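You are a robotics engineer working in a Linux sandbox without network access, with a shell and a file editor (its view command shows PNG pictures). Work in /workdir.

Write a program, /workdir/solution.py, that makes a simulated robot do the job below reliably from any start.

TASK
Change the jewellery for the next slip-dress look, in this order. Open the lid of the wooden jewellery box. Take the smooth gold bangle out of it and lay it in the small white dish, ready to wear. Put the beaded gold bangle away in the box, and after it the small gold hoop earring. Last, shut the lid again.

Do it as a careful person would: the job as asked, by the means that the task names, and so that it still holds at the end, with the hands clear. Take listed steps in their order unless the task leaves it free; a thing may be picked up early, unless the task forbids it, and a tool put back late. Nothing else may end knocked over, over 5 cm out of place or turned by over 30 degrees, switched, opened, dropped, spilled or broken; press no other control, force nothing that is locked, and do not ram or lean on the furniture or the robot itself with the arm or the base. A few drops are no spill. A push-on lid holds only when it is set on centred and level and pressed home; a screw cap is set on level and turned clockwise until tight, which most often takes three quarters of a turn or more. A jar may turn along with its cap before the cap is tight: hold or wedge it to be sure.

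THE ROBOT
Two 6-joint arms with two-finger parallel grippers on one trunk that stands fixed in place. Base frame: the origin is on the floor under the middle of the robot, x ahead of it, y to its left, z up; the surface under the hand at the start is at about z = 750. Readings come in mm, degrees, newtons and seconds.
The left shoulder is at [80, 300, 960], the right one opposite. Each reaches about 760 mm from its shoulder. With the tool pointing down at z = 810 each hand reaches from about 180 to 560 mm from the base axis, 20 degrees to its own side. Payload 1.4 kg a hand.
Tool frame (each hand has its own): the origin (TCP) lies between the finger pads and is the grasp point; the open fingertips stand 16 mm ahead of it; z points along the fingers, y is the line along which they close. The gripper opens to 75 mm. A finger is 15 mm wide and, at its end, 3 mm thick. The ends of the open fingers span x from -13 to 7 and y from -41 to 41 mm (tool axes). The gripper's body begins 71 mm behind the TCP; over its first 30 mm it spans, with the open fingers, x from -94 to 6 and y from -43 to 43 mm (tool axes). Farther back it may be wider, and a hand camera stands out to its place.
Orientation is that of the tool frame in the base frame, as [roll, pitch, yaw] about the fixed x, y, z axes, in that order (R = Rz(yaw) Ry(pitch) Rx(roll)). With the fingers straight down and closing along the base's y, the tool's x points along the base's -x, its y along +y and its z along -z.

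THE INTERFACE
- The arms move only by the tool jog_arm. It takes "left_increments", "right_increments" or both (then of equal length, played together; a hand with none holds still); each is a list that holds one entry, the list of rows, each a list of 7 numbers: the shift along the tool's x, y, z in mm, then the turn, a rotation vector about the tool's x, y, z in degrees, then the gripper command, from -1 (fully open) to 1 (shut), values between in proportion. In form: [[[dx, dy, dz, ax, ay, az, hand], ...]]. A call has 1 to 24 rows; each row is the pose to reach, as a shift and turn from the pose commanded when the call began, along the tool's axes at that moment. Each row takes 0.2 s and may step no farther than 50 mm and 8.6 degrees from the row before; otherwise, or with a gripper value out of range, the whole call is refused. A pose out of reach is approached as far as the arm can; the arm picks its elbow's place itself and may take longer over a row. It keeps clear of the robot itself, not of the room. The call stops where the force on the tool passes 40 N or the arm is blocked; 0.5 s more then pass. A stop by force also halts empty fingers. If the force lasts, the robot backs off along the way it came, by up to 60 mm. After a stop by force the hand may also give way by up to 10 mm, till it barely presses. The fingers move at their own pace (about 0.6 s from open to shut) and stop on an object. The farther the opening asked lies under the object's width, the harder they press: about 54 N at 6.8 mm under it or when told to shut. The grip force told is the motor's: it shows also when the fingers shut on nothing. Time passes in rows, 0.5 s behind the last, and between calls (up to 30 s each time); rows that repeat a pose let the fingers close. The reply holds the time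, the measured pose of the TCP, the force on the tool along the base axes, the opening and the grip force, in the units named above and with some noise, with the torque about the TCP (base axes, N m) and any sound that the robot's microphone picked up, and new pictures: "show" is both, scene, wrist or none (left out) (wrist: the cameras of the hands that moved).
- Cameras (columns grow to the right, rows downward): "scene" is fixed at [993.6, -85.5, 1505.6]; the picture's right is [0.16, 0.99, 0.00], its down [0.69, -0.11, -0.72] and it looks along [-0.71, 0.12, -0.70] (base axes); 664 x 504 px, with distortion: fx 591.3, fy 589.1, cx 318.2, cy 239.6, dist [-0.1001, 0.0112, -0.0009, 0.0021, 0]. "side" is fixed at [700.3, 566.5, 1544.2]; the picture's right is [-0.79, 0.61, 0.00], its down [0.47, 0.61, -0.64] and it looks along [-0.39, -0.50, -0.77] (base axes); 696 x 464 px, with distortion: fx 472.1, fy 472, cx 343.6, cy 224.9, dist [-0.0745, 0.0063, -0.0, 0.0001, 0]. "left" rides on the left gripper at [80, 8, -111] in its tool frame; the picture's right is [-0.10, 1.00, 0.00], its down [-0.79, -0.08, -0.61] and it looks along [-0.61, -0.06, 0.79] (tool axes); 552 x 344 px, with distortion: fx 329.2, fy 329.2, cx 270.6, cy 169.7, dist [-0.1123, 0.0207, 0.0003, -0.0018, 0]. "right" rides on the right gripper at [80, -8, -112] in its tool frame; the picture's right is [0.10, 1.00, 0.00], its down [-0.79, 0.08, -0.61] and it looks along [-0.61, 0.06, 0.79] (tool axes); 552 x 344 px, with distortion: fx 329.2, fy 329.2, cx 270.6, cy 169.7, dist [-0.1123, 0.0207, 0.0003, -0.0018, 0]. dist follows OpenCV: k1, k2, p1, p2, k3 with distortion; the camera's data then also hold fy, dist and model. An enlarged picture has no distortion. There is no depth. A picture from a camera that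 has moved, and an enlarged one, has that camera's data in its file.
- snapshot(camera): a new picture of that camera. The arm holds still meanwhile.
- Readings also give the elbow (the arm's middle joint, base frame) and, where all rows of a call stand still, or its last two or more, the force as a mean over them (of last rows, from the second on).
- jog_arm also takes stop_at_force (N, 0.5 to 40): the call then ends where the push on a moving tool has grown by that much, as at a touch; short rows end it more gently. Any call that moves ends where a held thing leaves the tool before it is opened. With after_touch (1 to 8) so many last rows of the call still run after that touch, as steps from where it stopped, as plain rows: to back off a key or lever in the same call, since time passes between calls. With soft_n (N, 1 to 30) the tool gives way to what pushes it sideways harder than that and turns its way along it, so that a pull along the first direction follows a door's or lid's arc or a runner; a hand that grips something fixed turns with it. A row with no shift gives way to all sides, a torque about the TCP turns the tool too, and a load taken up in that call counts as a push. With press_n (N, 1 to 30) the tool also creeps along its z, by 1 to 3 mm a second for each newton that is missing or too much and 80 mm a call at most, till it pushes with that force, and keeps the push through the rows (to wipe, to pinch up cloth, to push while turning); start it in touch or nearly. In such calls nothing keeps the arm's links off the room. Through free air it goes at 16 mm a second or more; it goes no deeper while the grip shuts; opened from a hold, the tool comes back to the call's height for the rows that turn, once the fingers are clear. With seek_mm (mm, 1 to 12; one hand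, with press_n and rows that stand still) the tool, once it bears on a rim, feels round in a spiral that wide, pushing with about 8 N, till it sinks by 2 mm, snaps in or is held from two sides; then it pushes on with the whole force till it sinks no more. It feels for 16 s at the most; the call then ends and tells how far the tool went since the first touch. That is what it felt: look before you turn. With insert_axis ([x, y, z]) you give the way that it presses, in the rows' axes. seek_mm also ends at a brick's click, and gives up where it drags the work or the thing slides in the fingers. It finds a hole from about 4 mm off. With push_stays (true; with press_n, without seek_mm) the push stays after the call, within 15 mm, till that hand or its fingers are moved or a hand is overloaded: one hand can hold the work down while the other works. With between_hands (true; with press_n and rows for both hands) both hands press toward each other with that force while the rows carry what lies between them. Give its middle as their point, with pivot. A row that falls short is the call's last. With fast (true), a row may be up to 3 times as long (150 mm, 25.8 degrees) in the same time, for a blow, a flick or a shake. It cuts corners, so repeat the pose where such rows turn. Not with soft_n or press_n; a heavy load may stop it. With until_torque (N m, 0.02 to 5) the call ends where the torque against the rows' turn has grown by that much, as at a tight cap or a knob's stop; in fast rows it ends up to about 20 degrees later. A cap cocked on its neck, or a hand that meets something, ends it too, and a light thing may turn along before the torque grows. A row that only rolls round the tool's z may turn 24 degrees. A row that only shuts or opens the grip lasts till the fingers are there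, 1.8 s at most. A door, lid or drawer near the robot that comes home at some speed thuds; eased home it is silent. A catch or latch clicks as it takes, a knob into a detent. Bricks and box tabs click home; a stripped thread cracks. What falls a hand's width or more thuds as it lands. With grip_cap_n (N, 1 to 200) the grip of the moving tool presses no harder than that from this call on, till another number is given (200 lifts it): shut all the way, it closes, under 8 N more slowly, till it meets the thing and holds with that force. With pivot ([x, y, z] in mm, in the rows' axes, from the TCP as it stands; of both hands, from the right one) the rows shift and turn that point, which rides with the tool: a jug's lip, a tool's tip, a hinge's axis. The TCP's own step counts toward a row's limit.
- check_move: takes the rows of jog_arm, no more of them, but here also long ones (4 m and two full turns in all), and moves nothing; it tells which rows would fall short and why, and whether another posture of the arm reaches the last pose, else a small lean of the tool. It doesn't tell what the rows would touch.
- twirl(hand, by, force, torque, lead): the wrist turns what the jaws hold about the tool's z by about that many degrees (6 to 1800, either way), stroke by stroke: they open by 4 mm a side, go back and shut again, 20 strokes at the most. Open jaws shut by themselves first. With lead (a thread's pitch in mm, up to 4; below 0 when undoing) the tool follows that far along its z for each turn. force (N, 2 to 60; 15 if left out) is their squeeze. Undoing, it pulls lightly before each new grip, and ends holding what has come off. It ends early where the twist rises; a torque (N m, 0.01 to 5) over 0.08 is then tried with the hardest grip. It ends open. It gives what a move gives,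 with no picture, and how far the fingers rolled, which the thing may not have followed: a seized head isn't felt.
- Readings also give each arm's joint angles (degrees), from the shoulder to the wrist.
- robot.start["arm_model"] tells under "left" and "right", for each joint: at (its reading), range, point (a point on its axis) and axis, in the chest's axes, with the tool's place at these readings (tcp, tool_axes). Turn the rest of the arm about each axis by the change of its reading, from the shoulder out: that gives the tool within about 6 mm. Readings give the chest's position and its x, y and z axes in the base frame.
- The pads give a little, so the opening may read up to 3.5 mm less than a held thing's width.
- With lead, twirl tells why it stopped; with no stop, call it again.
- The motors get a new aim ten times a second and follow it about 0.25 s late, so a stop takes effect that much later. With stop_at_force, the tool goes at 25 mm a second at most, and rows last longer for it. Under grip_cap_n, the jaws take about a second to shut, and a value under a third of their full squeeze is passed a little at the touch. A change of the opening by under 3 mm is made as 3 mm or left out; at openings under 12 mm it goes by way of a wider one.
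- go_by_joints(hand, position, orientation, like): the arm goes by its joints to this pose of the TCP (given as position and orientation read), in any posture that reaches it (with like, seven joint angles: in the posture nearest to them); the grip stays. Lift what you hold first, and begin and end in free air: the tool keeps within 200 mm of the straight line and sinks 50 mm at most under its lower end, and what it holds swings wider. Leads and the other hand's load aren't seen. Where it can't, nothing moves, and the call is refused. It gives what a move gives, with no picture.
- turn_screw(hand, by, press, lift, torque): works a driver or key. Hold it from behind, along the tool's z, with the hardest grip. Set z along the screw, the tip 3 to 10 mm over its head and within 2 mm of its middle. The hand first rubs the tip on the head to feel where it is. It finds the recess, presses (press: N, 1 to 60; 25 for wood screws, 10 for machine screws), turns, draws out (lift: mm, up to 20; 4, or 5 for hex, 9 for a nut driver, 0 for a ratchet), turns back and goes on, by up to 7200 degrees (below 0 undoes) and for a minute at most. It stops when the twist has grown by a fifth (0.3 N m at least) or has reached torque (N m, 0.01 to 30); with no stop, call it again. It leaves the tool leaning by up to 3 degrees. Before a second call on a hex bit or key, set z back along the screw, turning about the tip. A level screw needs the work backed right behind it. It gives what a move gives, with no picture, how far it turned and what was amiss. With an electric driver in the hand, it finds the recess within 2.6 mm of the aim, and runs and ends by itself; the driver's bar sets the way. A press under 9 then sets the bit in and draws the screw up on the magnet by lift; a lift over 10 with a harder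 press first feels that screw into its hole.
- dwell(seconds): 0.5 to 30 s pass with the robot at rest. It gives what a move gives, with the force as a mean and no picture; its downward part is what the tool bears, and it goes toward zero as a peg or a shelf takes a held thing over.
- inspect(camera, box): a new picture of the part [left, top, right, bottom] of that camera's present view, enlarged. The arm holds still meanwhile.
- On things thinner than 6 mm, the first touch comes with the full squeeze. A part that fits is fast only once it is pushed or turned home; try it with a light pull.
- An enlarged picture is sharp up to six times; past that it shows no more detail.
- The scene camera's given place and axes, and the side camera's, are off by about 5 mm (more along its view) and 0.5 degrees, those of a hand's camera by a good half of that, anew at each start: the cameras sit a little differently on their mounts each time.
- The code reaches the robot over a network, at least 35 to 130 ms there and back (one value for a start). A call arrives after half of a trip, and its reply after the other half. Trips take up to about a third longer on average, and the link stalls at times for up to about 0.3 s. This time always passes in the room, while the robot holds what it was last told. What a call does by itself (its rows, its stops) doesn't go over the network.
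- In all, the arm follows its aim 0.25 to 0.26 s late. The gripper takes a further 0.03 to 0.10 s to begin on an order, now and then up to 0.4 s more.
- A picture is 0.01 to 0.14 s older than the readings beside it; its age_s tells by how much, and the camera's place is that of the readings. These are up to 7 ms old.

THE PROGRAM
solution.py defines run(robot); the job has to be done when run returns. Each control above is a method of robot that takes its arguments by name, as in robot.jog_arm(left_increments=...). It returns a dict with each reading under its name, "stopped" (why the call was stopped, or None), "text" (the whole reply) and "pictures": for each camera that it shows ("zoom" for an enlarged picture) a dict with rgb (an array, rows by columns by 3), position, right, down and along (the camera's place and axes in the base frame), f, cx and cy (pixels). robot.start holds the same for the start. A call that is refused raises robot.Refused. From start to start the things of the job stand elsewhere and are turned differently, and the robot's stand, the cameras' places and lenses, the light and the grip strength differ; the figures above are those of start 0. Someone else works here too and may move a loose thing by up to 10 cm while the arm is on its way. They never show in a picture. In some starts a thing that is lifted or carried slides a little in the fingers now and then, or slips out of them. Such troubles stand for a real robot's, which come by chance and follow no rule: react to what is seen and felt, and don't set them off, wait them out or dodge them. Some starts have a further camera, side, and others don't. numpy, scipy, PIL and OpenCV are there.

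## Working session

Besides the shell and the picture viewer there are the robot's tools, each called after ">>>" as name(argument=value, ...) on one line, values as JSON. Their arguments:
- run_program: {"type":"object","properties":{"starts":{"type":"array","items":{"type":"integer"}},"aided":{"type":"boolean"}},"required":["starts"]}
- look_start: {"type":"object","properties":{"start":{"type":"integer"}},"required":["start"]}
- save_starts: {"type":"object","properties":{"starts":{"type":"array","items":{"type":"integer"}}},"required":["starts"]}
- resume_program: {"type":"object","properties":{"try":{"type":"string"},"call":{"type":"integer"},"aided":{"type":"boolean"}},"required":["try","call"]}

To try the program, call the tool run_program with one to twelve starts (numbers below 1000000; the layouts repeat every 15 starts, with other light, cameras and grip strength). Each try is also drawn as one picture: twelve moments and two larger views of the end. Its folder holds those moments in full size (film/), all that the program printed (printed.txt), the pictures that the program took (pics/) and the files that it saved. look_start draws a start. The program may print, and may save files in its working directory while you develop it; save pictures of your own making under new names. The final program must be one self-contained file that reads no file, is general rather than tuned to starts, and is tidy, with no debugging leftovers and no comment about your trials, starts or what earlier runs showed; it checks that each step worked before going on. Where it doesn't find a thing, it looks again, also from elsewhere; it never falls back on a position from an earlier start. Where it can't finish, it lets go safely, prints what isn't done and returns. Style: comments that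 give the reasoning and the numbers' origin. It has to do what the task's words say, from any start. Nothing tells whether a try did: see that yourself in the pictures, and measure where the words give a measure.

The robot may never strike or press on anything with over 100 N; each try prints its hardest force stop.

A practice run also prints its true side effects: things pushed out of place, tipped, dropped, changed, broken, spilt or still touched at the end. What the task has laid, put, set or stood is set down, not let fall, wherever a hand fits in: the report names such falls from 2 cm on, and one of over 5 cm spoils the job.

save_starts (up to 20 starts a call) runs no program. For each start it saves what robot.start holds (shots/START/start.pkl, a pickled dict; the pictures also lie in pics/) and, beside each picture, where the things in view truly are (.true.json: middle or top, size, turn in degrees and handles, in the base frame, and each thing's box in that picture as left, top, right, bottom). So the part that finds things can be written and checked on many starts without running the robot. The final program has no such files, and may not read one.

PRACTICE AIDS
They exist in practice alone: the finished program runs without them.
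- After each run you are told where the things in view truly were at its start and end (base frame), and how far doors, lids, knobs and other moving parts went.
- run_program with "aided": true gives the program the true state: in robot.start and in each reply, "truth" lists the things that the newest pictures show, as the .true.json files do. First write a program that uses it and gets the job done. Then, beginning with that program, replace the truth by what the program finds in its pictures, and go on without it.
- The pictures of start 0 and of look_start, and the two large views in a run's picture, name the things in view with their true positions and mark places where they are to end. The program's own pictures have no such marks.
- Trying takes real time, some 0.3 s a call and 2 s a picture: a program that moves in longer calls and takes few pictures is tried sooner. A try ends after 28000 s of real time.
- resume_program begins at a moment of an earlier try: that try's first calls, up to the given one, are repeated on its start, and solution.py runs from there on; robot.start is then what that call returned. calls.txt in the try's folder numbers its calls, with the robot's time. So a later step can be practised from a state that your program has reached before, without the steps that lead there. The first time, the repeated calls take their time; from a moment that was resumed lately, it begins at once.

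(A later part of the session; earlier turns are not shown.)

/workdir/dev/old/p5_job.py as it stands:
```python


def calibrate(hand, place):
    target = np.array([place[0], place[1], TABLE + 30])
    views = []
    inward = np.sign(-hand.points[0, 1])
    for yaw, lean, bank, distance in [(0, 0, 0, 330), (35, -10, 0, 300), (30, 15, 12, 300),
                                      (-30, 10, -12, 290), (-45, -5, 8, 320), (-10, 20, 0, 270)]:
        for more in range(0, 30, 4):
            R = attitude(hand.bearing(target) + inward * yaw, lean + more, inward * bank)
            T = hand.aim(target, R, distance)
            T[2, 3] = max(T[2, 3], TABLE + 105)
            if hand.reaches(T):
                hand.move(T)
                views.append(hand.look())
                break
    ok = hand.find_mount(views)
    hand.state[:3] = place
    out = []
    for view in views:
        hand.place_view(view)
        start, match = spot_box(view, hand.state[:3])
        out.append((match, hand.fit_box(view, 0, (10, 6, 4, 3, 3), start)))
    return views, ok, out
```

```bash
cd /workdir; cat dev/p3_things.py; cat dev/dbg.py dev/replay.py dev/mont.py tr.py
```

```text
# ---------------------------------------------------------------------------------------------
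# The jewellery and the dish: outlines of known size, slid over the picture of a plane
# ---------------------------------------------------------------------------------------------

Ring = namedtuple("Ring", "name radius wire")  # radii of the hoop's middle line and of its wire
Find = namedtuple("Find", "at score seen yaw")
SMOOTH = Ring("smooth bangle", 32.0, 3.0)
BEADED = Ring("beaded bangle", 34.5, 5.0)
EARRING = Ring("earring", 16.0, 2.2)
DISH_AXES, DISH_RIM = np.array([52.5, 45.0]), 17.0
SPOKES = np.array([heading(a) for a in range(0, 360, 10)])


def flatten(view, image, plane, half, step):
    """The image as seen on a square grid in a plane; NaN where the plane is out of sight."""
    line = np.arange(-half, half + step / 2, step)
    grid = apply(plane, np.stack(np.broadcast_arrays(line[:, None], line, 0), -1))
    pixels, eye = view.project(grid), view.T[:3, 3]
    blur = 0.4 * step * view.f[0] / np.linalg.norm(plane[:3, 3] - eye)
    flat = sample(cv2.GaussianBlur(image, (0, 0), max(blur, 0.6)), pixels)
    flat[~view.inside(pixels) | (sample(view.hidden, pixels) > 0)
         | (first_hit(view.blocks, eye, grid - eye, grown=True) < 1)] = np.nan
    return grid, flat


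def slide(flat, margin, offsets):
    """For each offset (in grid steps), the values at that offset from every inner grid point."""
    n = len(flat) - 2 * margin
    return np.array([flat[i:i + n, j:j + n]
                     for i, j in np.round(offsets[:, :2]).astype(int) + margin])


def best_place(grid, margin, votes):
    """Votes (-1 to 1, NaN if unseen) of the points of an outline, for each of its places."""
    total = np.nansum(votes, 0)
    i, j = np.unravel_index(total.argmax(), total.shape)
    seen = np.isfinite(votes[:, i, j]).sum()
    return grid[i + margin, j + margin], total[i, j] / max(seen, 1), seen / len(votes), (i, j)


def match_ring(view, ring, plane, half, step):
    """The best place for a ring within half mm of the plane's origin. Gold has more green over
    blue than the table, the dish or the wood, so the wire must top both of its sides in that."""
    a = view.rgb.astype(np.float32)
    ray = apply(inv(plane), view.T[:3, 3])
    # Seen at a slant, the wire covers a wider strip of the plane.
    wide = np.hypot(1, SPOKES @ ray / ray[2])[:, None].clip(1, 2.5)
    blur = max(step, 1.5 * np.linalg.norm(ray) / view.f[0], 1.5)
    side = (ring.wire + blur) * wide
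    margin = int((ring.radius + side.max()) / step) + 1
    grid, flat = flatten(view, a[..., 1] - a[..., 2], plane, (margin + half // step) * step, step)
    inner, first, second, outer = (slide(flat, margin, SPOKES * (ring.radius + d) / step) for d in
                                   (-side, -0.45 * ring.wire * wide, 0.45 * ring.wire * wide, side))
    ridge = np.minimum(first, second) - np.maximum(inner, outer)
    votes = np.maximum(ridge / (np.abs(ridge) + 8), -0.3)  # 8 grey levels: clear of the grain
    at, score, seen, (i, j) = best_place(grid, margin, votes)
    # The earring is open over 70 degrees: that is the stretch with the least gold.
    arc = uniform_filter1d(np.nan_to_num(ridge[:, i, j], nan=15), 7, mode="wrap")
    return Find(at, score, seen, 10.0 * arc.argmin())


def match_dish(view, middle, half, step):
    """The best place and turn for the dish. It is white on pale grey, so only its rim tells:
    outside it is darker or bluer, and inside it is smooth and nearly colourless."""
    a = view.rgb.astype(np.float32) + 10
    plane = pose([middle[0], middle[1], TABLE + DISH_RIM])
    blur = max(1.2 * step, 1.5 * np.linalg.norm(plane[:3, 3] - view.T[:3, 3]) / view.f[0], 2.0)
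    margin = int((DISH_AXES[0] + blur) / step) + 1
    size = (margin + half // step) * step
    grid, light = flatten(view, 100 * np.log(a.mean(-1)), plane, size, step)  # in per cent
    tint = flatten(view, 100 * (a[..., 0] - a[..., 2]) / a.mean(-1), plane, size, step)[1]
    finds = []
    for yaw in range(0, 180, 15):
        R = turn([0, 0, yaw])[:2, :2]
        rim, out = SPOKES[:, :2] * DISH_AXES @ R.T, SPOKES[:, :2] @ R.T
        (l0, l1, l2), (t0, t1, t2) = ([slide(flat, margin, (rim + d * blur * out) / step)
                                       for d in (-2.6, -0.8, 1)] for flat in (light, tint))
        edge = np.maximum(l1 - l2, 2 * (t1 - t2)) - 0.5 * np.abs(l1 - l0) - 2 * np.abs(t1 - t0) - 2
        votes = edge / (np.abs(edge) + 3)  # 3 per cent: clear of the grain
        votes[np.abs(t0) > 22] = -0.5
        finds.append(Find(*best_place(grid, margin, votes)[:3], yaw))
    return max(finds, key=lambda find: find.score * find.seen)
import numpy as np,pickle,cv2
np.set_printoptions(precision=1,suppress=True,linewidth=250,legacy='1.25')
R=[None]
NAMES={'smooth bangle':'plain bangle','earring':'hoop earring','dish':'trinket dish'}
class Log:
    def __init__(s,robot): s.r=robot; s.start=robot.start; s.Refused=robot.Refused; s.L=[('start',{},robot.start)]; s.last=robot.start; R[0]=s
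    def __getattr__(s,n):
        f=getattr(s.r,n)
        def g(**k):
            o=f(**k); s.L.append((n,k,o)); s.last=o; return o
        return g
    def save(s): pickle.dump(s.L,open('log.pkl','wb'))
    def truth(s,name):
        for n,k,o in s.L[::-1]:
            for t in o.get('truth',[]):
                if t['name']==name and 'top' not in t: return t
def TRUTH(x):
    if isinstance(x,str): return R[0].truth(NAMES.get(x,x)) or {'now':None}
    t=R[0].truth(NAMES.get(x.name,x.name));return t and (t['centre'],t['yaw'],t['tilt'])
def HELD(hand,ring):
    t=TRUTH(ring)
    if not t: return None
    T=hand.pose;return (np.array(t[0])-T[:3,3])@T[:3,:3],t[1],t[2]
_f=[None]
def log(*a):
    if _f[0] is None:_f[0]=open('log.txt','w')
    print('[%d]'%(len(R[0].L)-1) if R[0] else '',*a,file=_f[0],flush=True)
def draw(view,name=None):
    im=cv2.resize(view.rgb[...,::-1],None,fx=2,fy=2,interpolation=cv2.INTER_CUBIC)
    c,_=cv2.findContours(cv2.resize(view.hidden,None,fx=2,fy=2),cv2.RETR_LIST,cv2.CHAIN_APPROX_NONE);cv2.drawContours(im,c,-1,(0,0,255),1)
    if hasattr(view,'fit'):
        for v,a in zip(view.fit[4],view.fit[5]): cv2.circle(im,tuple((v*2+1).astype(int)),2,(0,160,0) if a else (255,0,255),-1)
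    if name: cv2.imwrite(name+'.png',im)
    return im
import sys,pickle; sys.path.insert(0,'/workdir/dev')
from prog import *
class Fake:
    def __init__(s,start): s.start=start
    def snapshot(s,camera): return s.o
def load(d):
    L=pickle.load(open(d+'/log.pkl','rb'));r=Fake(L[0][2]);H={s:Hand(r,s) for s in('left','right')};V={'left':[],'right':[]};T={}
    for i,(n,k,o) in enumerate(L):
        for t in o.get('truth',[]):
            if 'top' not in t: T[t['name']]=t
        if 'left_position' in o:
            for h in H.values(): h.note(o)
        if n=='snapshot' and k['camera'] in H:
            r.o=o;v=H[k['camera']].look();v.truth=dict(T);v.call=i;V[k['camera']].append(v)
    return H,V,L
import sys,cv2,numpy as np,os
def mont(files,out='/tmp/m.png',nc=3,w=552):
    ims=[]
    for f in files:
        im=cv2.imread(f) if isinstance(f,str) else f
        if im.shape[1]!=w: im=cv2.resize(im,(w,int(im.shape[0]*w/im.shape[1])),interpolation=cv2.INTER_AREA if im.shape[1]>w else cv2.INTER_CUBIC)
        if isinstance(f,str): cv2.putText(im,os.path.basename(f)[:-4],(5,15),0,.5,(0,255,0),1)
        ims.append(im)
    rows=[]
    for k in range(0,len(ims),nc):
        r=ims[k:k+nc];H=max(i.shape[0] for i in r)
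        r=[np.pad(i,((0,H-i.shape[0]),(0,0),(0,0))) for i in r]+[np.zeros((H,w,3),np.uint8)]*(nc-len(r))
        rows.append(np.hstack(r))
    cv2.imwrite(out,np.vstack(rows))
if __name__=='__main__':
    a=sys.argv[1:];nc=3;w=552
    if a[0].isdigit(): nc=int(a.pop(0))
    if a[0].isdigit(): w=int(a.pop(0))
    mont(a,nc=nc,w=w)
import json,glob
def truth(i):
    T={}
    for f in sorted(glob.glob(f'shots/{i}/pics/*.true.json')):
        for t in json.load(open(f))['things']:
            k=t['name']+('_top' if 'top' in t else '')
            if k=='scented candle': k+=str(t['centre'])
            T.setdefault(k,t)
    return T
if __name__=='__main__':
  for i in range(20):
    T=truth(i)
    print(i)
    for k in ['jewellery box','jewellery box lid','trinket dish','beaded bangle','hoop earring','plain bangle']:
        if k in T:
            print('   ',k,{a:b for a,b in T[k].items() if a not in('name','box','moves','tilt')})
```

```bash
cd /workdir; cat dev/p4_hand.py
```

```text
# ---------------------------------------------------------------------------------------------
# One arm with its gripper and camera
# ---------------------------------------------------------------------------------------------

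FULL_OPENING = 75.0
# A finger in the tool's axes, as the hand cameras show it: z, far edge x, thickness. The near
# edge runs straight at x = 6, so its end is the lowest point of a hand that leans forward.
FINGER = [(16, -4, 3), (-8, -23, 6), (-48, -55, 22), (-71, -94, 24)]
TIP = np.array([6.0, 0.0, 16.0])
TIP_MARK = (5.0, 1.5, 14.0)  # middle of a tip's last 40 square pixels: x, y past the pad, z
# Behind the fingers: the gripper's body, the wrist's two motors, the camera and its stalk.
HAND_PARTS = [((-94, -43, -101), (6, 43, -71)), ((-78, -34, -140), (-10, 34, -101)),
              ((-118, -45, -275), (-5, 45, -140)), ((62, -24, -130), (98, 24, -94)),
              ((-10, -12, -140), (62, 12, -112))]
# Friction leaves each joint behind its command, in the way it last moved. These degrees are two
# thirds of that lag: making up for all of it would overshoot.
JOINT_LAG = np.array([0.07, 0.5, 0.47, 0.25, 0.2, 0.2])
# The joints give under the hand's weight: degrees for each mm that a degree would lower it.
SAG = np.array([0, 0.2, 0.2, 0.5, 0.3, 0])
# What calibration estimates, with the spread expected of each.
SPREAD = np.r_[15, 15, 5, 0.1,  # the box: x, y, yaw (these take up the first joint's zero), lid
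               0.01, 2, 2, 2, 2, 3.5,  # zero errors of the joints
               np.full(12, 0.65),  # their errors that go with the sine and cosine of the angle
               4, 0.5, 0.5,  # height and two tilts of the arm's foot
               0.25, 0.25, 0.25,  # turn of the camera on its mount
               0.3]  # share by which the sag differs from SAG
BOX, LID, ZERO, SINE, COSINE, FOOT, MOUNT, SOFT = np.split(np.arange(len(SPREAD)),
                                                           [3, 4, 10, 16, 22, 25, 28])
PLAY = np.array([0.5, 0.5, 0.5, 0.12, 0.12, 0.12])  # left over in each single view: mm, degrees


def surface(low, high, spacing=14.0):
    """Points all over the faces of a block."""
    lines = [np.linspace(a, b, int((b - a) / spacing) + 2) for a, b in zip(low, high)]
    points = np.stack(np.meshgrid(*lines), -1).reshape(-1, 3)
    return points[((points == low) | (points == high)).any(1)]


HAND_BODY = np.vstack([surface(low, high, 14 if high[2] > -140 else 22) for low, high in HAND_PARTS])


def hand_points(opening):
    """Points on the hand, close enough together that no wall of the box fits between them."""
    z = np.linspace(16, -71, 12)
    far, thick = (np.interp(-z, -np.array(FINGER)[:, 0], np.array(FINGER)[:, k]) for k in (1, 2))
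    return np.vstack([HAND_BODY] + [np.c_[6 + s * (far - 6), sign * (opening / 2 + thick), z]
                                    for s in (0, 0.25, 0.5, 0.75, 1) for sign in (-1, 1)])


def tip_pixel(bright, guess):
    """Middle of the last 40 dark square pixels of a finger; a middle doesn't shift with blur."""
    u, v = np.round(guess).astype(int)
    window = bright[v - 30:v + 34, u - 36:u + 36]
    dark = window < (np.percentile(window, 4) + np.percentile(window, 75)) / 2
    labels = cv2.connectedComponents(dark.astype(np.uint8))[1]
    rows, columns = np.nonzero(labels == np.bincount(labels[-1], labels[-1] > 0).argmax())
    u, v = u - 36 + int(columns[rows <= rows.min() + 2].mean()), v - 30 + rows.min()
    window = bright[v - 4:v + 10, u - 12:u + 13].astype(float)
    high, low = np.median(window[:3]), np.percentile(window, 4)
    cover = np.clip((high - window) / max(high - low, 1), 0, 1)
    cover[cover < 0.12] = 0
    per_row = cover.sum(1)
    cover *= np.clip((40 - np.cumsum(per_row) + per_row) / (per_row + 1e-6), 0, 1)[:, None]
    rows, columns = np.indices(cover.shape)
    total = cover.sum() + 1e-9
    return np.array([(cover * columns).sum() / total + u - 12, (cover * rows).sum() / total + v - 4])


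class Hand:
    """Poses are true ones (readings corrected by the calibration) unless named as read."""

    def __init__(self, robot, side):
        self.robot, self.side = robot, side
        model = robot.start["arm_model"][side]
        real = [i for i, axis in enumerate(model["axis"]) if np.linalg.norm(axis) > 0.5]
        chest = pose(robot.start["chest position"],
                     nearest_rotation(np.transpose(robot.start["chest axes"])))
        self.q0, self.limits = np.array(model["at"])[real], np.array(model["range"])[real]
        self.points = apply(chest, np.array(model["point"])[real])
        self.axes = np.array(model["axis"])[real] @ chest[:3, :3].T
        self.axes /= np.linalg.norm(self.axes, axis=1, keepdims=True)
        self.tool0 = chest @ pose(model["tcp"], nearest_rotation(np.transpose(model["tool_axes"])))
        self.weighs_at = apply(self.tool0, [-40, 0, -120])  # about the middle of the hand
        self.state, self.covariance = np.zeros(len(SPREAD)), np.diag(SPREAD ** 2.0)
        self.q, self.way, self.grip = self.q0, np.zeros(6), -1.0
        self.load = np.zeros((0, 3))  # points of what it holds, in the tool's axes
        self.note(robot.start)
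        self.home = pose([-60, 0, 40]) @ self.read
        self.mount = inv(self.read) @ View(robot.start["pictures"][side]).T
        self.mount_shift = np.zeros(3)

    # --- kinematics

    def chain(self, q):
        """The motion of the last link from its place at the start, and the joints' axes."""
        T, points, axes = np.eye(4), [], []
        for point, axis, angle in zip(self.points, self.axes, q - self.q0):
            points.append(apply(T, point))
            axes.append(T[:3, :3] @ axis)
            T = T @ about(point, axis * angle)
        return T, np.array(points), np.array(axes)

    def forward(self, q):
        return self.chain(q)[0] @ self.tool0

    def solve(self, T, q):
        """Joint angles for a pose as read, and the error left (mm; a degree counts as 3 mm)."""
        weight = np.array([1, 1, 1, 3, 3, 3.0])
        for _ in range(20):
            now, points, axes = self.chain(q)
            now = now @ self.tool0
            error = gap(now, T) * weight
            if np.abs(error).max() < 0.02:
                break
            J = np.hstack([np.radians(np.cross(axes, now[:3, 3] - points)), axes]).T * weight[:, None]
            step = np.linalg.solve(J.T @ J + 0.02 * np.eye(6), J.T @ error)
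            q = np.clip(q + step * min(1, 25 / np.abs(step).max()), *self.limits.T)
        return q, np.linalg.norm(error)

    def misreading(self, q, state):
        """True joint angles less their readings."""
        T, points, axes = self.chain(q)
        lift = np.radians(np.cross(axes, apply(T, self.weighs_at) - points))[:, 2]
        return (state[ZERO] + state[SINE] * np.sin(np.radians(q))
                + state[COSINE] * np.cos(np.radians(q)) - (1 + state[SOFT]) * SAG * lift)

    def foot(self, state):
        height, roll, pitch = state[FOOT]
        return about(self.points[0], [roll, pitch, 0], UP * height)

    def true_pose(self, q, state):
        return self.foot(state) @ self.forward(q + self.misreading(q, state))

    def joints_for(self, T, q):
        """Joint readings, near q, at which the tool truly stands at T, and the error left."""
        true, error = self.solve(inv(self.foot(self.state)) @ T, q)
        q = true - self.misreading(true, self.state)
        return true - self.misreading(q, self.state), error

    def reaches(self, *poses):
        """In reach with room to spare: a nearly straight elbow follows its commands badly."""
        q = self.q0
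        for T in poses:
            q, error = self.joints_for(T, q)
            spare = np.minimum(q - self.limits[:, 0], self.limits[:, 1] - q)
            if error > 0.5 or (spare < [4, 4, 26, 4, 4, 4]).any():
                return False
        return True

    @property
    def pose(self):
        return self.true_pose(self.q, self.state)

    def bearing(self, point):
        """Direction from the arm's foot to a point, in degrees."""
        d = np.asarray(point)[:2] - self.points[0, :2]
        return np.degrees(np.arctan2(d[1], d[0]))

    # --- the box, as this arm has measured it

    @property
    def box(self):
        return box_frame(*self.state[BOX])

    @property
    def lid(self):
        return float(np.clip(self.state[LID[0]], 0, LID_OPEN))

    @property
    def obstacles(self):
        return box_obstacles(self.box, self.lid)

    def doubt_box(self, shift, yaw, lid):
        """Allow for the box and its lid having moved by about this much."""
        self.covariance[:4, :4] += np.diag(np.square([shift, shift, yaw, lid]))

    def room(self, *poses, opening=None):
        """How far the hand and its load stay from the box at these poses."""
        body = np.vstack([hand_points(self.opening if opening is None else opening), self.load])
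        return clearance(self.obstacles, np.vstack([apply(T, body) for T in poses]))

    # --- motion

    def note(self, reply):
        angles = reply[self.side + "_orientation"]
        self.read = pose(reply[self.side + "_position"],
                         Rotation.from_euler("xyz", angles, degrees=True).as_matrix())
        self.q = self.solve(self.read, self.q)[0]
        self.opening, self.stopped = reply[self.side + "_opening"], reply.get("stopped")

    def jog(self, rows, **options):
        rows = [[float(v) for v in row] + [float(self.grip)] for row in rows]
        self.note(self.robot.jog_arm(**{self.side + "_increments": [rows]}, **options))
        if self.stopped:
            self.way = np.zeros(6)
            raise Trouble("the %s arm was stopped: %s" % (self.side, self.stopped))

    def move(self, *poses, step=30.0):
        """Go straight from pose to pose, at most step mm a row. Each joint is commanded ahead by
        its friction lag, so that it comes to rest on target."""
        path, last, q = [], self.pose, self.q
        for T in poses:
            d, ahead = gap(last, T), self.joints_for(T, q)[0]
            # Joints trail unequally, so fast ones would bend the path: 6 degrees a row at most.
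            turned = max(np.linalg.norm(d[3:]), np.abs(ahead - q).max())
            n = int(max(np.linalg.norm(d[:3]) / step, turned / 6.0)) + 1
            path += [between(last, T, (i + 1) / n) for i in range(n)]
            last, q = T, ahead
        while path:
            q, rows = self.q, [np.zeros(6)]
            commanded = inv(self.forward(q + JOINT_LAG * self.way))
            while path and len(rows) < 24:
                ahead = self.joints_for(path[0], q)[0]
                way = np.clip(self.way + (ahead - q) / 0.15, -1, 1)
                row = gap(np.eye(4), commanded @ self.forward(ahead + JOINT_LAG * way))
                d = row - rows[-1]
                part = max(np.linalg.norm(d[:3]) / 48, np.linalg.norm(d[3:]) / 8.2)  # row limits
                if part > 1:
                    rows.append(rows[-1] + d / part)
                else:
                    rows.append(row)
                    q, self.way = ahead, way
                    path.pop(0)
            self.jog(rows[1:] + rows[-1:])

    def settle(self, T, step=20.0):
        """Move to T and correct; friction allows no better than about 2 mm."""
        for _ in range(3):
            self.move(T, step=step)
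            if np.linalg.norm(gap(self.pose, T)[:3]) < 2.0:
                break

    def travel(self, T):
        """Go to T by the lowest way that keeps off the box and over the flat things on the table:
        straight, or else with the ends raised or drawn back toward the robot."""
        here = self.pose
        margin = min(15, self.room(here) - 1, self.room(T) - 1)
        for height, back in [(None, 0), (100, 0), (100, 50), (110, 100), (160, 50), (160, 120),
                             (215, 0), (215, 100)]:
            way = [T]
            if height:
                way = [pose([-back * (end[0, 3] > 300), 0, max(0, TABLE + height - end[2, 3])]) @ end
                       for end in (here, T)] + way
            steps = [between(a, b, s) for a, b in zip([here] + way, way)
                     for s in np.linspace(0, 1, int(np.linalg.norm(gap(a, b)) / 12) + 2)]
            if self.room(*steps) >= margin and self.reaches(*way[:-1]):
                return self.move(*way, step=22.0 if len(self.load) else 30.0)
        raise Trouble("the %s arm finds no free way" % self.side)

    def set_fingers(self, opening, force=200, rows=3):
        self.grip = 1 - 2 * opening / FULL_OPENING
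        self.jog(np.zeros((rows, 6)), grip_cap_n=force)
        return self.opening

    # --- the hand's camera

    def camera_pose(self, q, state):
        """The mount's turn is taken about the fingertips, whose place in the picture is known."""
        return (self.true_pose(q, state)
                @ about([TIP_MARK[0], 0, TIP_MARK[2]], state[MOUNT], self.mount_shift) @ self.mount)

    def place_view(self, view):
        """Give a picture its calibrated camera, and mark what the hand itself hides."""
        view.T, view.blocks = self.camera_pose(view.q, self.state), self.obstacles
        tool = self.true_pose(view.q, self.state)
        view.hidden = view.outline(apply(tool, corners((-94, -75, -75), (7, 75, -55))))
        for sign in (-1, 1):
            for pair in zip(FINGER, FINGER[1:]):
                points = [(x, sign * (view.opening / 2 + y), z) for z, far, thick in pair
                          for x in (6, far) for y in (0, thick)]
                view.hidden |= view.outline(apply(tool, points), grow=3)
        if len(view.load):
            view.hidden |= view.outline(apply(tool, view.load), grow=8)
        return view

    def look(self):
        view = View(self.robot.snapshot(camera=self.side)["pictures"][self.side])
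        view.q = self.solve(view.T @ inv(self.mount), self.q)[0]
        view.opening, view.load = self.opening, self.load
        return self.place_view(view)

    def aim(self, target, R, distance, above=10.0):
        """A pose that shows the target so many degrees above the picture's middle, which is
        clear of the fingers."""
        ray = self.mount[:3, :3] @ turn([above, 0, 0]) @ UP
        return tool_at(target, R, self.mount[:3, 3] + distance * ray)

    def find_mount(self, views):
        """Where the camera truly sits, from where it sees the two fingertips. The fingers stay
        put while the background changes, so the brightest of all pictures shows them cleanly."""
        bright = np.max([view.rgb.max(-1) for view in views], 0)
        view, half = views[0], views[0].opening / 2 + TIP_MARK[1]
        tips = np.array([[TIP_MARK[0], sign * half, TIP_MARK[2]] for sign in (-1, 1)])
        rays = view.rays([tip_pixel(bright, p) for p in view.project(tips, self.mount)], self.mount)
        across = [np.eye(3) - np.outer(d, d) / (d @ d) for d in rays]
        place = np.linalg.solve(sum(across), across[0] @ tips[0] + across[1] @ tips[1])
        shift = place - self.mount[:3, 3]
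        if np.linalg.norm(across[0] @ (place - tips[0])) < 1.5 and np.linalg.norm(shift) < 16:
            self.mount_shift = shift

    def fit_box(self, view, start, reaches):
        """Fit box, lid and calibration to the box's outline in one view, from a first guess at
        box and lid: a step of a Kalman filter. Gives the share of the outline that agrees (of
        box or lid, whichever is worse), the new state and its covariance."""
        n = len(self.state)

        def camera(x):  # in the box's frame; the last six numbers are this view's own play
            T = self.camera_pose(view.q, x[:n])
            return inv(box_frame(*x[BOX])) @ about(T[:3, 3], x[n + 3:], x[n:n + 3]) @ T

        prior = np.r_[self.state, np.zeros(6)]
        stiffness = np.linalg.inv(block_diag(self.covariance, np.diag(PLAY ** 2)))
        x = np.r_[start, prior[4:]]
        for reach in reaches:
            angle = x[LID[0]]
            points, swings, pixels, normals, found = box_edges(view, camera(x), angle, reach)
            if found.sum() < 25:
                return 0.0, None, None

            def misfit(x):
                swung = apply(lid_swing(x[LID[0]] - angle), points)
                seen = view.project(np.where(swings[:, None], swung, points), camera(x))
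                return ((seen - pixels) * normals).sum(1)

            J = np.transpose([misfit(x + 0.01 * e) for e in np.eye(n + 6)] - misfit(x)) / 0.01
            for _ in range(3):
                r = misfit(x)
                # Neighbouring points err alike, so each counts as if it were 1.5 pixels unsure.
                weight = found / (1 + (r / (reach / 4)) ** 2) / 1.5 ** 2
                H = stiffness + J.T @ (J * weight[:, None])
                x = x - np.linalg.solve(H, J.T @ (weight * r) + stiffness @ (x - prior))
        agrees = found & (np.abs(misfit(x)) < 1.2)
        share = min(agrees[part].mean() for part in (swings, ~swings) if part.sum() >= 12)
        view.fit = (share, len(agrees), swings.sum(), x[n:], pixels, agrees)  # DEV
        return share, x[:n], np.linalg.inv(H)[:n, :n]

    def see_box(self, view, lids=()):
        """Bring box, lid and calibration up to date from a view; False if it doesn't show the box.
        lids: other angles to try where the lid isn't as expected."""
        share, state, covariance = self.fit_box(view, self.state[:4], (9, 6, 4, 3, 3))
        if share < 0.7:
            # Perhaps it isn't where it was: search for it, with no trust in the old place.
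            trust = self.covariance.copy()
            self.doubt_box(60, 20, 30 if len(lids) else 0)
            spots = [(*spot_box(view, lid, self.state[BOX]), lid) for lid in (self.lid, *lids)]
            for place, match, lid in sorted(spots, key=lambda spot: -spot[1])[:2]:
                other = self.fit_box(view, np.r_[place, lid], (12, 8, 5, 3, 3))
                if other[0] > share + 0.12:
                    share, state, covariance = other
            self.covariance = trust
        if share < 0.55:
            return False
        self.state, self.covariance = state, covariance
        self.place_view(view)
        return True
```

```bash
cd /workdir; cat dev/p5_job.py
```

```text
# ---------------------------------------------------------------------------------------------
# The job
# ---------------------------------------------------------------------------------------------

DISH = "dish"
TAB = np.array([-72.0, 0.0, 54.0])  # the point of the lid's tab that is gripped (box frame)
TAB_WIDTH = 30.0
# A ring is taken by its wall, one finger inside: the bangles are too wide for the gripper.
# hand; the tool's lean and yaw; side: +1 or -1, along the tool's y from the grip to the ring's middle.
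Grasp = namedtuple("Grasp", "hand lean yaw side")


def opening_for(ring):
    """9 mm of air on each side of the wire covers the errors of sight and motion."""
    return 2 * ring.wire + 18


def grasp_pose(ring, middle, lean, yaw, side):
    """The fingertips level with the ring's underside, with the wire across their pads."""
    wall = middle - side * ring.radius * heading(yaw + 90)
    return tool_at(wall - 3.5 * heading(yaw) - ring.wire * UP, attitude(yaw, lean), TIP)


def ring_points(ring, middle):
    return np.vstack([middle + SPOKES * (ring.radius + ring.wire) + sign * ring.wire * UP
                      for sign in (-1, 1)])


def in_box(hand, point):
    return (np.abs(apply(inv(hand.box), point)[:2]) < INSIDE).all()


def hover_over(hand, T):
    """Straight above a pose, with the fingertips over the box's rim or 40 mm over the table."""
    tip = apply(T, TIP)
    return raised(T, TABLE + (BOX_RIM + 22 if in_box(hand, tip) else 40) - tip[2])


def cross_rays(sights, height):
    """The point nearest to the lines of sight (eye, point, error in mm), about at a height."""
    A = np.outer(UP, UP) / 3.0 ** 2  # the calibration knows heights to about 3 mm
    b = A @ UP * height
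    for eye, point, error in sights:
        d = point - eye
        across = (np.eye(3) - np.outer(d, d) / (d @ d)) / error ** 2
        A, b = A + across, b + across @ eye
    return np.linalg.solve(A, b)


class Job:
    def __init__(self, robot):
        self.robot = robot
        self.hands = [Hand(robot, side) for side in ("left", "right")]
        self.cameras = [name for name in ("scene", "side") if name in robot.start["pictures"]]
        self.busy = None  # the hand that is out over the table
        self.known = {}  # where each thing was last seen

    # --- sharing the table between the arms

    def use(self, hand):
        """One arm works at a time; the other waits at home."""
        if self.busy not in (None, hand):
            self.busy.travel(self.busy.home)
        self.busy = hand
        return hand

    def nearest_first(self, point):
        return sorted(self.hands, key=lambda hand: np.linalg.norm((hand.points[0] - point)[:2]))

    def see_box(self, hand, view, lids=()):
        """Measure the box again; it is light and slides. The other arm learns of the change."""
        before = hand.state[:4].copy()
        hand.doubt_box(2, 1, 2)
        if not hand.see_box(view, lids):
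            return False
        for other in self.hands:
            if other is not hand:
                other.state[:4] += hand.state[:4] - before
                other.doubt_box(2, 1, 2)
        return True

    def fixed_views(self):
        self.use(None)
        for name in self.cameras:
            yield View(self.robot.snapshot(camera=name)["pictures"][name])

    def go_and_look(self, hand, target, distance, yaws, leans, bank=0.0, above=10.0, see=()):
        """Look at a point from the first attitude that is in reach and clear of the box, and from
        which the box hides none of the points in see. None if there is no such attitude."""
        for lean in leans:
            for yaw in yaws:
                for farther in (0, 40, 80):
                    T = hand.aim(target, attitude(yaw, lean, bank), distance + farther, above)
                    eye = (T @ hand.mount)[:3, 3]
                    if apply(T, TIP)[2] < TABLE + 55 or hand.room(T) < 18:
                        continue
                    if len(see) and (first_hit(hand.obstacles, eye, see - eye) < 1).mean() > 0.15:
                        continue
                    if hand.reaches(T):
                        self.use(hand).travel(T)
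                        return hand.look()
        return None

    # --- the box and its lid

    def box_views(self):
        """Pictures that may show the box: the fixed cameras', then the hands' from high up."""
        yield from self.fixed_views()
        for hand in self.hands:
            target = np.array([470, 0.2 * hand.points[0, 1], TABLE])
            view = self.go_and_look(hand, target, 420, [hand.bearing(target)], range(0, 40, 5))
            if view:
                yield view

    def calibrate(self):
        """The readings are off by millimetres and degrees, far too much for an earring. The shut
        box has a known size and stands on the table, so views of it from several sides calibrate
        each arm, and place the box as that arm has to reach it."""
        for hand in self.hands:
            hand.state[BOX] = (1000, 0, 0)  # not seen yet: out of the way
        for view in self.box_views():
            place, match = spot_box(view, 0)
            if match > 1.3:
                break
        else:
            raise Trouble("the box is nowhere to be seen")
        for hand in self.hands:
            hand.state[BOX] = place
        for hand in self.hands:
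            inward, views = -np.sign(hand.points[0, 1]), []
            target = apply(hand.box, [0, 0, 30])
            for yaw, lean, bank, distance in [(0, 0, 0, 330), (35, -10, 0, 300), (30, 15, 12, 300),
                                              (-30, 10, -12, 290), (-45, -5, 8, 320),
                                              (-10, 30, 0, 290)]:
                views.append(self.go_and_look(hand, target, distance,
                                              [hand.bearing(target) + inward * yaw],
                                              range(lean, lean + 30, 4), inward * bank))
            views = [view for view in views if view]
            hand.find_mount(views)
            good = sum(hand.see_box(hand.place_view(view)) for view in views)
            log("cal", hand.side, good, hand.mount_shift, hand.state, [v.fit[:3] for v in views if hasattr(v, "fit")])  # DEV
            if good < 3:
                raise Trouble("the %s hand's camera doesn't make out the box" % hand.side)

    def measure_lid(self, hand):
        """The lid's angle, from a slanting view that shows it against the table."""
        target, inward = apply(hand.box, [10, 0, 55]), -np.sign(hand.points[0, 1])
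        for slant, distance in [(45, 350), (20, 400), (65, 380)]:
            view = self.go_and_look(hand, target, distance, [hand.state[2] + inward * slant],
                                    range(0, 40, 5), above=4)
            hand.doubt_box(0, 0, 5)
            if view and self.see_box(hand, view, lids=range(0, 106, 15)):
                log("lid", hand.state[:4], view.fit[:3], TRUTH("jewellery box lid")["now"])  # DEV
                return hand.lid
        raise Trouble("the box is out of sight")

    def swing_lid(self, hand, goal):
        """Pinch the tab by its sides and lead it round the hinge. The tab turns between the pads,
        so the hand keeps its attitude; leaning forward keeps its body off the open lid."""
        def grip(angle, lean):
            return tool_at(apply(hand.box @ lid_swing(angle), TAB),
                           attitude(hand.state[2], lean), [1, 0, 11])

        def clear_of(angle, lean):  # off the tab's end, and up
            out = apply(hand.box @ lid_swing(angle), TAB - [18, 0, 0])
            return tool_at(out + 20 * UP, attitude(hand.state[2], lean), [1, 0, 11])

        start = hand.lid
        for lean in (38, 44, 32, 50):
            if hand.reaches(*[f(angle, lean) for angle in (start, 50, goal) for f in (grip, clear_of)]):
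                break
        else:
            return False
        self.use(hand).set_fingers(TAB_WIDTH + 25)
        hand.travel(clear_of(start, lean))
        before = hand.state[:4].copy()
        view = hand.look()
        ok = self.see_box(hand, view)
        log("pre", ok, hand.state[:4] - before, getattr(view, "fit", [0])[:3])  # DEV
        if not ok or np.abs(hand.state[:4] - before).max() > 8:
            return True
        start = hand.lid
        hand.settle(grip(start, lean), step=10)
        # 10 N holds the light lid and still lets the tab turn.
        width = hand.set_fingers(0, force=10, rows=8)
        log("tab", width)  # DEV
        if abs(width - TAB_WIDTH) < 4:
            # The last degrees go in small rows, so that the lid comes home without a thud.
            ease = goal + np.sign(start - goal) * np.array([8, 5, 3, 1.5, 0.5, 0])
            arc = np.linspace(start, ease[0], int(abs(start - goal) / 5) + 2)[1:]
            hand.move(*[grip(angle, lean) for angle in np.r_[arc, ease]], step=14)
            for each in self.hands:
                each.state[LID] = goal
        log("swung", hand.opening, gap(hand.pose, grip(goal, lean)))  # DEV
        hand.set_fingers(TAB_WIDTH + 25)
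        hand.move(clear_of(hand.lid, lean), step=12)
        hand.set_fingers(FULL_OPENING)
        return True

    def set_lid(self, goal):
        """Open (90 degrees or more will do) or shut the lid, and see that it is."""
        hands = self.nearest_first(self.hands[0].box[:3, 3])
        hand = hands[0]
        for attempt in range(5):
            lid = self.measure_lid(hand) if attempt or not goal else hand.lid
            if (lid > 95) if goal else (lid < 1.5):
                return
            hand = next((each for each in hands if self.swing_lid(each, goal)), None)
            if hand is None:
                raise Trouble("the lid's tab is out of reach")
        raise Trouble("the lid doesn't follow")

    # --- finding the dish and the rings

    def rest_height(self, hand, thing, point):
        if thing is DISH:
            return TABLE + DISH_RIM
        in_dish = DISH in self.known and np.linalg.norm((self.known[DISH].at - point)[:2]) < 25
        return TABLE + thing.wire + (BOX_FLOOR if in_box(hand, point) else 7 if in_dish else 0)

    def match(self, hand, view, thing, near, half):
        """Search coarsely within half mm of a point, then finely; None if it isn't there."""
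        for half, step in [(half, 3.0 if thing is DISH else 2.0), (6, 0.6)]:
            near = np.r_[near[:2], self.rest_height(hand, thing, near)]
            find = (match_dish(view, near, half, step) if thing is DISH else
                    match_ring(view, thing, pose(near), half, step))
            near = find.at
        log("   match", thing[0], find.at, "%.2f %.2f" % (find.score, find.seen), find.yaw)  # DEV
        # Clutter scores 0.3 at most as a dish and 0.1 as a ring, the things themselves twice that.
        enough = 0.4 if thing is DISH else 0.2
        return find if find.score > enough + 0.08 and find.score * find.seen > enough else None

    def guesses(self, thing):
        """Places worth a close look: the last known, then what the fixed cameras show, then what
        the hands' cameras show as they go over the table."""
        if thing in self.known:
            yield self.known[thing].at
        hand = self.hands[0]
        for view in self.fixed_views():
            view.blocks = hand.obstacles
            for y in (-220, 220):
                find = self.match(hand, view, thing, np.array([450, y, TABLE]), 260)
                if find:
                    yield find.at
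        yield apply(hand.box, [0, 0, BOX_FLOOR])
        for y in (150, 330, -150, -330, 0):
            for x in (360, 540):
                target = np.array([x, y, TABLE])
                hand = self.nearest_first(target)[0]
                view = self.go_and_look(hand, target, 400, [hand.bearing(target)], range(-10, 40, 5))
                find = view and self.match(hand, view, thing, target, 240)
                if find:
                    yield find.at

    def look_closely(self, hand, thing, guess):
        """See a thing from as nearly above as the arm can, where an error in height matters least.
        Gives the line of sight, or None."""
        for _ in range(3):
            guess = np.r_[guess[:2], self.rest_height(hand, thing, guess)]
            boxed, bearing = in_box(hand, guess), hand.bearing(guess)
            size = DISH_AXES[1] if thing is DISH else thing.radius
            yaws = bearing + np.array([0, 25, -25, 50, -50])
            view = (self.go_and_look(hand, guess, 270 + 30 * boxed, yaws, range(-12, 40, 6),
                                     see=guess + size * SPOKES)
                    or self.go_and_look(hand, guess, 300, yaws, range(-12, 52, 6)))
            if view is None:
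                return None
            if boxed:
                log("   box", self.see_box(hand, view), hand.state[:4], getattr(view, "fit", [0])[:3])  # DEV
            find = self.match(hand, view, thing, guess, 150)
            if find is None:
                return None
            self.known[thing] = find
            if np.linalg.norm(find.at - guess) < 35 or find.seen > 0.95:
                break
            guess = find.at
        return view.T[:3, 3], find.at, 1.5

    def find(self, thing, hand=None):
        """Gives the hand that saw the thing, and its line of sight."""
        for guess in self.guesses(thing):
            for each in [hand] * bool(hand) + [h for h in self.nearest_first(guess) if h is not hand][:1 - bool(hand)]:
                sight = self.look_closely(each, thing, guess)
                if sight:
                    return each, sight
        raise Trouble("the %s is nowhere to be seen" % (thing if thing is DISH else thing.name))

    # --- moving a ring

    def goal(self, hand, ring):
        """Where the ring's middle is to come to rest."""
        if ring is SMOOTH:
            return np.r_[self.known[DISH].at[:2], TABLE + 10 + ring.wire]
        # Each to its own end of the box, the end of the arm that brings it.
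        return apply(hand.box, [-3 if ring is BEADED else -10, 25 if ring is BEADED else -44,
                                BOX_FLOOR + ring.wire])

    def yaw_cost(self, hand, ring, middle, lean, yaw, side):
        """How awkward it is to have the ring at middle in this grip; inf if too tight."""
        T = grasp_pose(ring, middle, lean, yaw, side)
        room = hand.room(T, between(T, hover_over(hand, T), 0.5), hover_over(hand, T),
                         opening=opening_for(ring))
        return np.inf if room < 5 else abs(yaw - hand.bearing(middle)) / 20 + 60 / min(room, 30)

    def best_yaw(self, hand, ring, middle, lean, side, extra=lambda yaw: 0):
        """The least awkward yaw that is in reach, and its cost; (None, inf) if there is none."""
        yaws = hand.bearing(middle) + np.arange(-75, 76, 15)
        for cost, yaw in sorted((self.yaw_cost(hand, ring, middle, lean, yaw, side) + extra(yaw), yaw)
                                for yaw in yaws):
            T = grasp_pose(ring, middle, lean, yaw, side)
            if cost < np.inf and hand.reaches(T, hover_over(hand, T)):
                return yaw, cost
        return None, np.inf

    def plan(self, hand, ring, missed):
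        """A grip that serves both ends: the lean and the side must stay, so that the ring comes
        down flat, while the yaw is free. None if this arm can't do both."""
        find, options = self.known[ring], []
        others = [(other.at, DISH_AXES[0] if thing is DISH else thing.radius + thing.wire)
                  for thing, other in self.known.items() if thing is not ring]

        def extra(yaw, side):
            out = -side * heading(yaw + 90)  # from the ring's middle to the gripped wall
            if ring is EARRING and out @ heading(find.yaw) > np.cos(np.radians(75)):
                return np.inf  # too near its gap
            finger = find.at + out * (ring.radius + opening_for(ring) / 2 + 2)
            return (sum(6 for at, size in others if np.linalg.norm((at - finger)[:2]) < size + 6)
                    + sum(3 for way in missed if out @ way > 0.8))

        for lean in range(15, 51, 5):
            for side in (-1, 1):
                cost = self.best_yaw(hand, ring, self.goal(hand, ring), lean, side)[1]
                if cost < np.inf:
                    yaw, more = self.best_yaw(hand, ring, find.at, lean, side,
                                              lambda yaw: extra(yaw, side))
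                    options.append((cost + more + lean / 8, Grasp(hand, lean, yaw, side)))
            if sum(cost < np.inf for cost, grasp in options) >= 4:
                break
        cost, grasp = min(options, key=lambda option: option[0], default=(np.inf, None))
        log("plan", ring.name, [("%.1f" % c, g.lean, g.yaw and round(g.yaw), g.side) for c, g in options])  # DEV
        return grasp if cost < np.inf else None

    def pick(self, ring, grasp, sight):
        """True if the ring is lifted."""
        hand, middle = grasp.hand, self.known[ring].at
        self.use(hand).set_fingers(opening_for(ring))
        hover = hover_over(hand, grasp_pose(ring, middle, *grasp[1:]))
        hand.travel(pose(-20 * heading(grasp.yaw)) @ hover)
        # A last look shows that it is still there, and crossing the two looks gives its height.
        view = hand.look()
        find = match_ring(view, ring, pose(middle), 14, 0.6)
        log("  hover", find.at - middle, "%.2f %.2f" % (find.score, find.seen))  # DEV
        if find.seen > 0.35:
            if find.score < 0.25:
                return False
            middle = cross_rays([sight, (view.T[:3, 3], find.at, 0.7)], middle[2])
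        T = grasp_pose(ring, middle, *grasp[1:])
        hand.move(hover_over(hand, T))
        hand.settle(raised(T, 2 * ring.wire + 8))
        # The arm is soft: aiming 3 mm too low lays the fingertips on the surface with about 1 N.
        hand.move(raised(T, -3), step=6)
        log("  down", middle - self.known[ring].at, gap(T, hand.pose), TRUTH(ring))  # DEV
        width = hand.set_fingers(0, force=20, rows=7)
        log("  width", width, gap(T, hand.pose), TRUTH(ring))  # DEV
        if not 0.8 * ring.wire < width < 2 * ring.wire + 5:
            hand.set_fingers(opening_for(ring))
            hand.move(hover_over(hand, T))
            return False
        hand.load = apply(inv(T), ring_points(ring, middle))
        hand.move(raised(T, 10), hover_over(hand, T), step=12)
        log("  lifted", hand.opening, HELD(hand, ring))  # DEV
        return True

    def place(self, ring, grasp):
        hand = grasp.hand
        for _ in range(4):
            # The dish or the box may have been moved meanwhile: look, keeping the ring low.
            goal = self.goal(hand, ring)
            yaw = self.best_yaw(hand, ring, goal, grasp.lean, grasp.side)[0]
            if ring is SMOOTH:
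                view = self.go_and_look(hand, goal, 230, [yaw, hand.bearing(goal)], [grasp.lean], above=14)
                find = view and self.match(hand, view, DISH, goal, 150)
                if find:
                    self.known[DISH] = find
                else:
                    self.look_closely(hand, DISH, goal)
            else:
                view = self.go_and_look(hand, apply(hand.box, [0, 0, 25]), 280, [yaw, hand.bearing(goal)], [grasp.lean])
                log("  box", self.see_box(hand, view), hand.state[:4], getattr(view, "fit", [0])[:3])  # DEV
            log("  carried", hand.opening, HELD(hand, ring))  # DEV
            if np.linalg.norm(self.goal(hand, ring) - goal) < 20:
                break
        T = grasp_pose(ring, self.goal(hand, ring), grasp.lean, yaw, grasp.side)
        hand.travel(hover_over(hand, T))
        hand.settle(hover_over(hand, T))
        hand.move(raised(T, 10), step=14)
        hand.settle(T, step=6)
        log("  placed", gap(T, hand.pose), hand.opening, HELD(hand, ring), TRUTH(ring))  # DEV
        hand.set_fingers(2 * ring.wire + 10)
        hand.load = np.zeros((0, 3))
        hand.move(raised(T, 12), hover_over(hand, T), step=12)
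        self.known[ring] = self.known[ring]._replace(at=self.goal(hand, ring))
        hand.set_fingers(FULL_OPENING)
        log("  released", TRUTH(ring))  # DEV

    def lies_right(self, hand, ring):
        at = self.known[ring].at
        if ring is SMOOTH:
            return np.linalg.norm((at - self.known[DISH].at)[:2]) < 14
        return (np.abs(apply(inv(hand.box), at)[:2]) < INSIDE - ring.radius + 2).all()

    def put(self, ring):
        missed, hand, placed = [], None, False
        if ring is SMOOTH:
            hand = self.find(DISH)[0]
            self.known[ring] = Find(apply(hand.box, [0, 0, BOX_FLOOR]), 0, 0, 0)
        for _ in range(7):
            hand, sight = self.find(ring, hand)
            if placed and self.lies_right(hand, ring):
                return
            grasp = self.plan(hand, ring, missed)
            if grasp is None:
                raise Trouble("no plan")
            try:
                if self.pick(ring, grasp, sight):
                    self.place(ring, grasp)
                    placed = True
                else:
                    missed.append(-grasp.side * heading(grasp.yaw + 90))
            except Trouble as trouble:
                log("TROUBLE", trouble, hand.opening, TRUTH(ring))  # DEV
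                hand.load = np.zeros((0, 3))
                hand.move(hover_over(hand, hand.pose))
            hand.set_fingers(FULL_OPENING)
        raise Trouble("the %s can't be put in its place" % ring.name)


def run(robot):
    job = Job(robot)
    job.calibrate()
    job.set_lid(LID_OPEN)
    for ring in (SMOOTH, BEADED, EARRING):
        job.put(ring)
    job.set_lid(0)
    job.use(None)
```

```bash
cd /workdir; ls runs/013_start0 | head -30; cat runs/013_start0/log.txt; head -c 1500 runs/013_start0/printed.txt; tail -5 runs/013_start0/calls.txt | cut -c1-300
```

```text
calls.txt
film
film.png
log.pkl
log.txt
pics
printed.txt
solution.py
[13] cal left 5 [-1.9 -0.8  3.9] [479.6 -63.1   0.3   0.   -0.   -0.   -2.3   2.6   0.2  -2.8   0.1  -0.4  -0.5   0.1  -0.1  -0.   -0.1   0.1  -0.7  -0.4  -0.    0.4  -1.4   0.1  -0.   -0.2   0.3  -0.   -0.1] [(0.7971014492753623, 145, 76), (0.6, 173, 118), (0.9152542372881356, 131, 118), (0.48148148148148145, 133, 81), (0.8873239436619719, 135, 71), (0.6885245901639344, 132, 61)]
[26] cal right 6 [-0.4 -2.   0.5] [489.7 -60.4   0.4   0.1   0.   -1.   -1.9  -0.6   1.1   2.1  -0.3  -0.3   0.   -0.    0.1   0.1   0.4   0.1  -0.2  -0.3   0.    0.6  -0.6  -0.5  -0.3   0.3   0.1   0.1  -0.1] [(0.9320388349514563, 169, 103), (0.7777777777777778, 125, 80), (0.9150943396226415, 160, 106), (0.9620253164556962, 132, 79), (0.8703703703703703, 150, 96), (0.8970588235294118, 161, 93)]
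[29] pre True [ 0.2  1.8 -0.3  0.6] (0.855072463768116, 132, 69)
[31] tab 29.9
[33] swung 29.9 [ 2.6  1.6  1.8  0.3 -0.5 -0. ]
[38] lid [489.2 -59.3   0.6 103.7] (0.989247311827957, 105, 12) 104.6
[40]    match d [366.6 -13.  767. ] 0.14 0.67 45
[40]    match d [354.   86.8 767. ] 0.89 1.00 0
[42]    match d [349.2  87.4 767. ] 0.70 1.00 15
[44]    box True [478.5 -63.1   0.8 104.8] (0.7909090909090909, 138, 28)
[44]    match smooth bangle [478.3 -62.8 759. ] 0.56 1.00 30.0
[44] plan smooth bangle [('14.9', 15, 34, -1), ('inf', 15, None, 1), ('10.2', 20, 4, -1), ('inf', 20, None, 1), ('10.6', 25, 4, -1), ('10.4', 25, -11, 1)]
[47]   hover [ 1.2 -0.6  0. ] 0.77 0.75
[52]   down [ 0.5 -0.4  0.5] [ 0.9 -1.1  3.  -0.2 -0.1  0.1] ([479.0, -60.0, 759.0], 1.0, 0)
[53]   width 4.9 [ 2.4 -0.6  1.3 -0.3 -0.4  0.3] ([489.0, -58.0, 760.0], 27.0, 2)
[54]   lifted 4.9 (array([ -5.8, -27.2,  19.3]), 27.0, 2)
[56]    match d [348.   92.2 767. ] 0.77 0.69 0
[56]   carried 4.9 (array([ -5.7, -27.2,  17.2]), -14.0, 2)
[60]   placed [ 0.4 -0.4  0.2 -0.3 -0.1  0.1] 4.9 (array([ -5.2, -26.7,  15.1]), -14.0, 2) ([357.0, 92.0, 765.0], -14.0, 2)
[63]   released ([358.0, 96.0, 759.0], -14.0, 4)
[66]    match smooth bangle [357.4  94.2 760. ] 0.65 1.00 260.0
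[68]    match beaded bangle [ 493.2 -287.   755. ] 0.01 1.00 90.0
[68]    match beaded bangle [415.4 340.  755. ] 0.64 1.00 230.0
[70]    match beaded bangle [412.  350.6 755. ] 0.55 1.00 320.0
[70] plan beaded bangle [('9.1', 20, 8, 1), ('9.8', 25, 8, 1), ('11.1', 30, 8, 1), ('13.0', 35, 8, 1)]
[73]   hover [ 1.2 -4.2  0. ] 0.63 0.89
[77]   down [ 1.4 -3.3 -0.4] [-2.6  0.  -0.3  0.2  0.3 -0.1] ([414.0, 343.0, 755.0], -42.0, 0)
[78]   width 13.0 [-2.9  1.6 -0.4  0.3  0.3 -0.1] ([415.0, 342.0, 756.0], -44.0, 0)
[79]   lifted 13.0 (array([-2.3, 27.7, 13.2]), -44.0, 1)
[81]   box True [479.2 -63.4   1.1 104.1] (0.9333333333333333, 105, 15)
[81]   carried 12.8 (array([-2.9, 35.6, 16.1]), -62.0, 3)
[89]   placed [ 1.1 -1.5  2.  -0.3 -0.4  0. ] 12.5 (array([-3.9, 34.4, 14.2]), -64.0, 3) ([482.0, -41.0, 763.0], -64.0, 3)
[92]   released ([482.0, -41.0, 761.0], -64.0, 0)
[95]    box True [480.3 -63.2   1.  105. ] (0.7422680412371134, 102, 5)
[95]    match beaded bangle [483.7 -44.5 761. ] 0.65 1.00 30.0
[97]    match earring [ 510.8 -278.6  752.2] 0.69 1.00 200.0
[99]    match earring [ 518.  -276.   752.2] 0.67 1.00 200.0
[99] plan earring [('9.0', 15, 3, -1), ('11.7', 15, 18, 1), ('8.8', 20, 3, -1), ('13.5', 20, 18, 1)]
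[102]   hover [6. 0. 0.] 0.63 0.86
[106]   down [ 0.5 -0.2  4.4] [-0.5 -0.1 -1.4 -0.   0.2  0.1] ([511.0, -277.0, 752.0], -162.0, 0)
[107]   width 3.2 [ 0.5 -0.8 -0.6 -0.4  0.  -0.1] ([510.0, -277.0, 755.0], -171.0, 12)
[108]   lifted 3.2 (array([ 10.8, -14.4,  13.4]), -171.0, 12)
[110]   box True [488.8 -58.5   0.9 105.8] (0.9327731092436975, 143, 24)
[110]   carried 3.2 (array([ 11.2, -15. ,  12.4]), -164.0, 12)
[116]   placed [-0.1  0.2  2.2  0.1  0.1 -0.1] 3.2 (array([ 11.8, -11.7,  10.9]), -165.0, 12) ([468.0, -100.0, 761.0], -165.0, 12)
[119]   released ([468.0, -101.0, 758.0], -164.0, 0)
[122]    box True [488.5 -58.7   0.5 106.1] (0.7755102040816326, 102, 4)
[122]    match earring [ 476.6 -102.1  758.2] 0.56 1.00 190.0
[124] lid [488.5 -59.    0.7 104.5] (0.9791666666666666, 109, 13) 105.0
[127] pre True [-1.  -0.5  0.3  1. ] (0.864406779661017, 59, 59)
[131] tab 29.9
[133] swung 29.6 [-2.2 -0.9 -5.4 -0.3  0.6  0.1]
[138] lid [487.1 -60.3   1.4   0.1] (0.8823529411764706, 137, 68) -0.0
135 213.7 s jog_arm
136 215.1 s jog_arm
137 218.4 s jog_arm
138 218.5 s snapshot
139 221.1 s jog_arm
```

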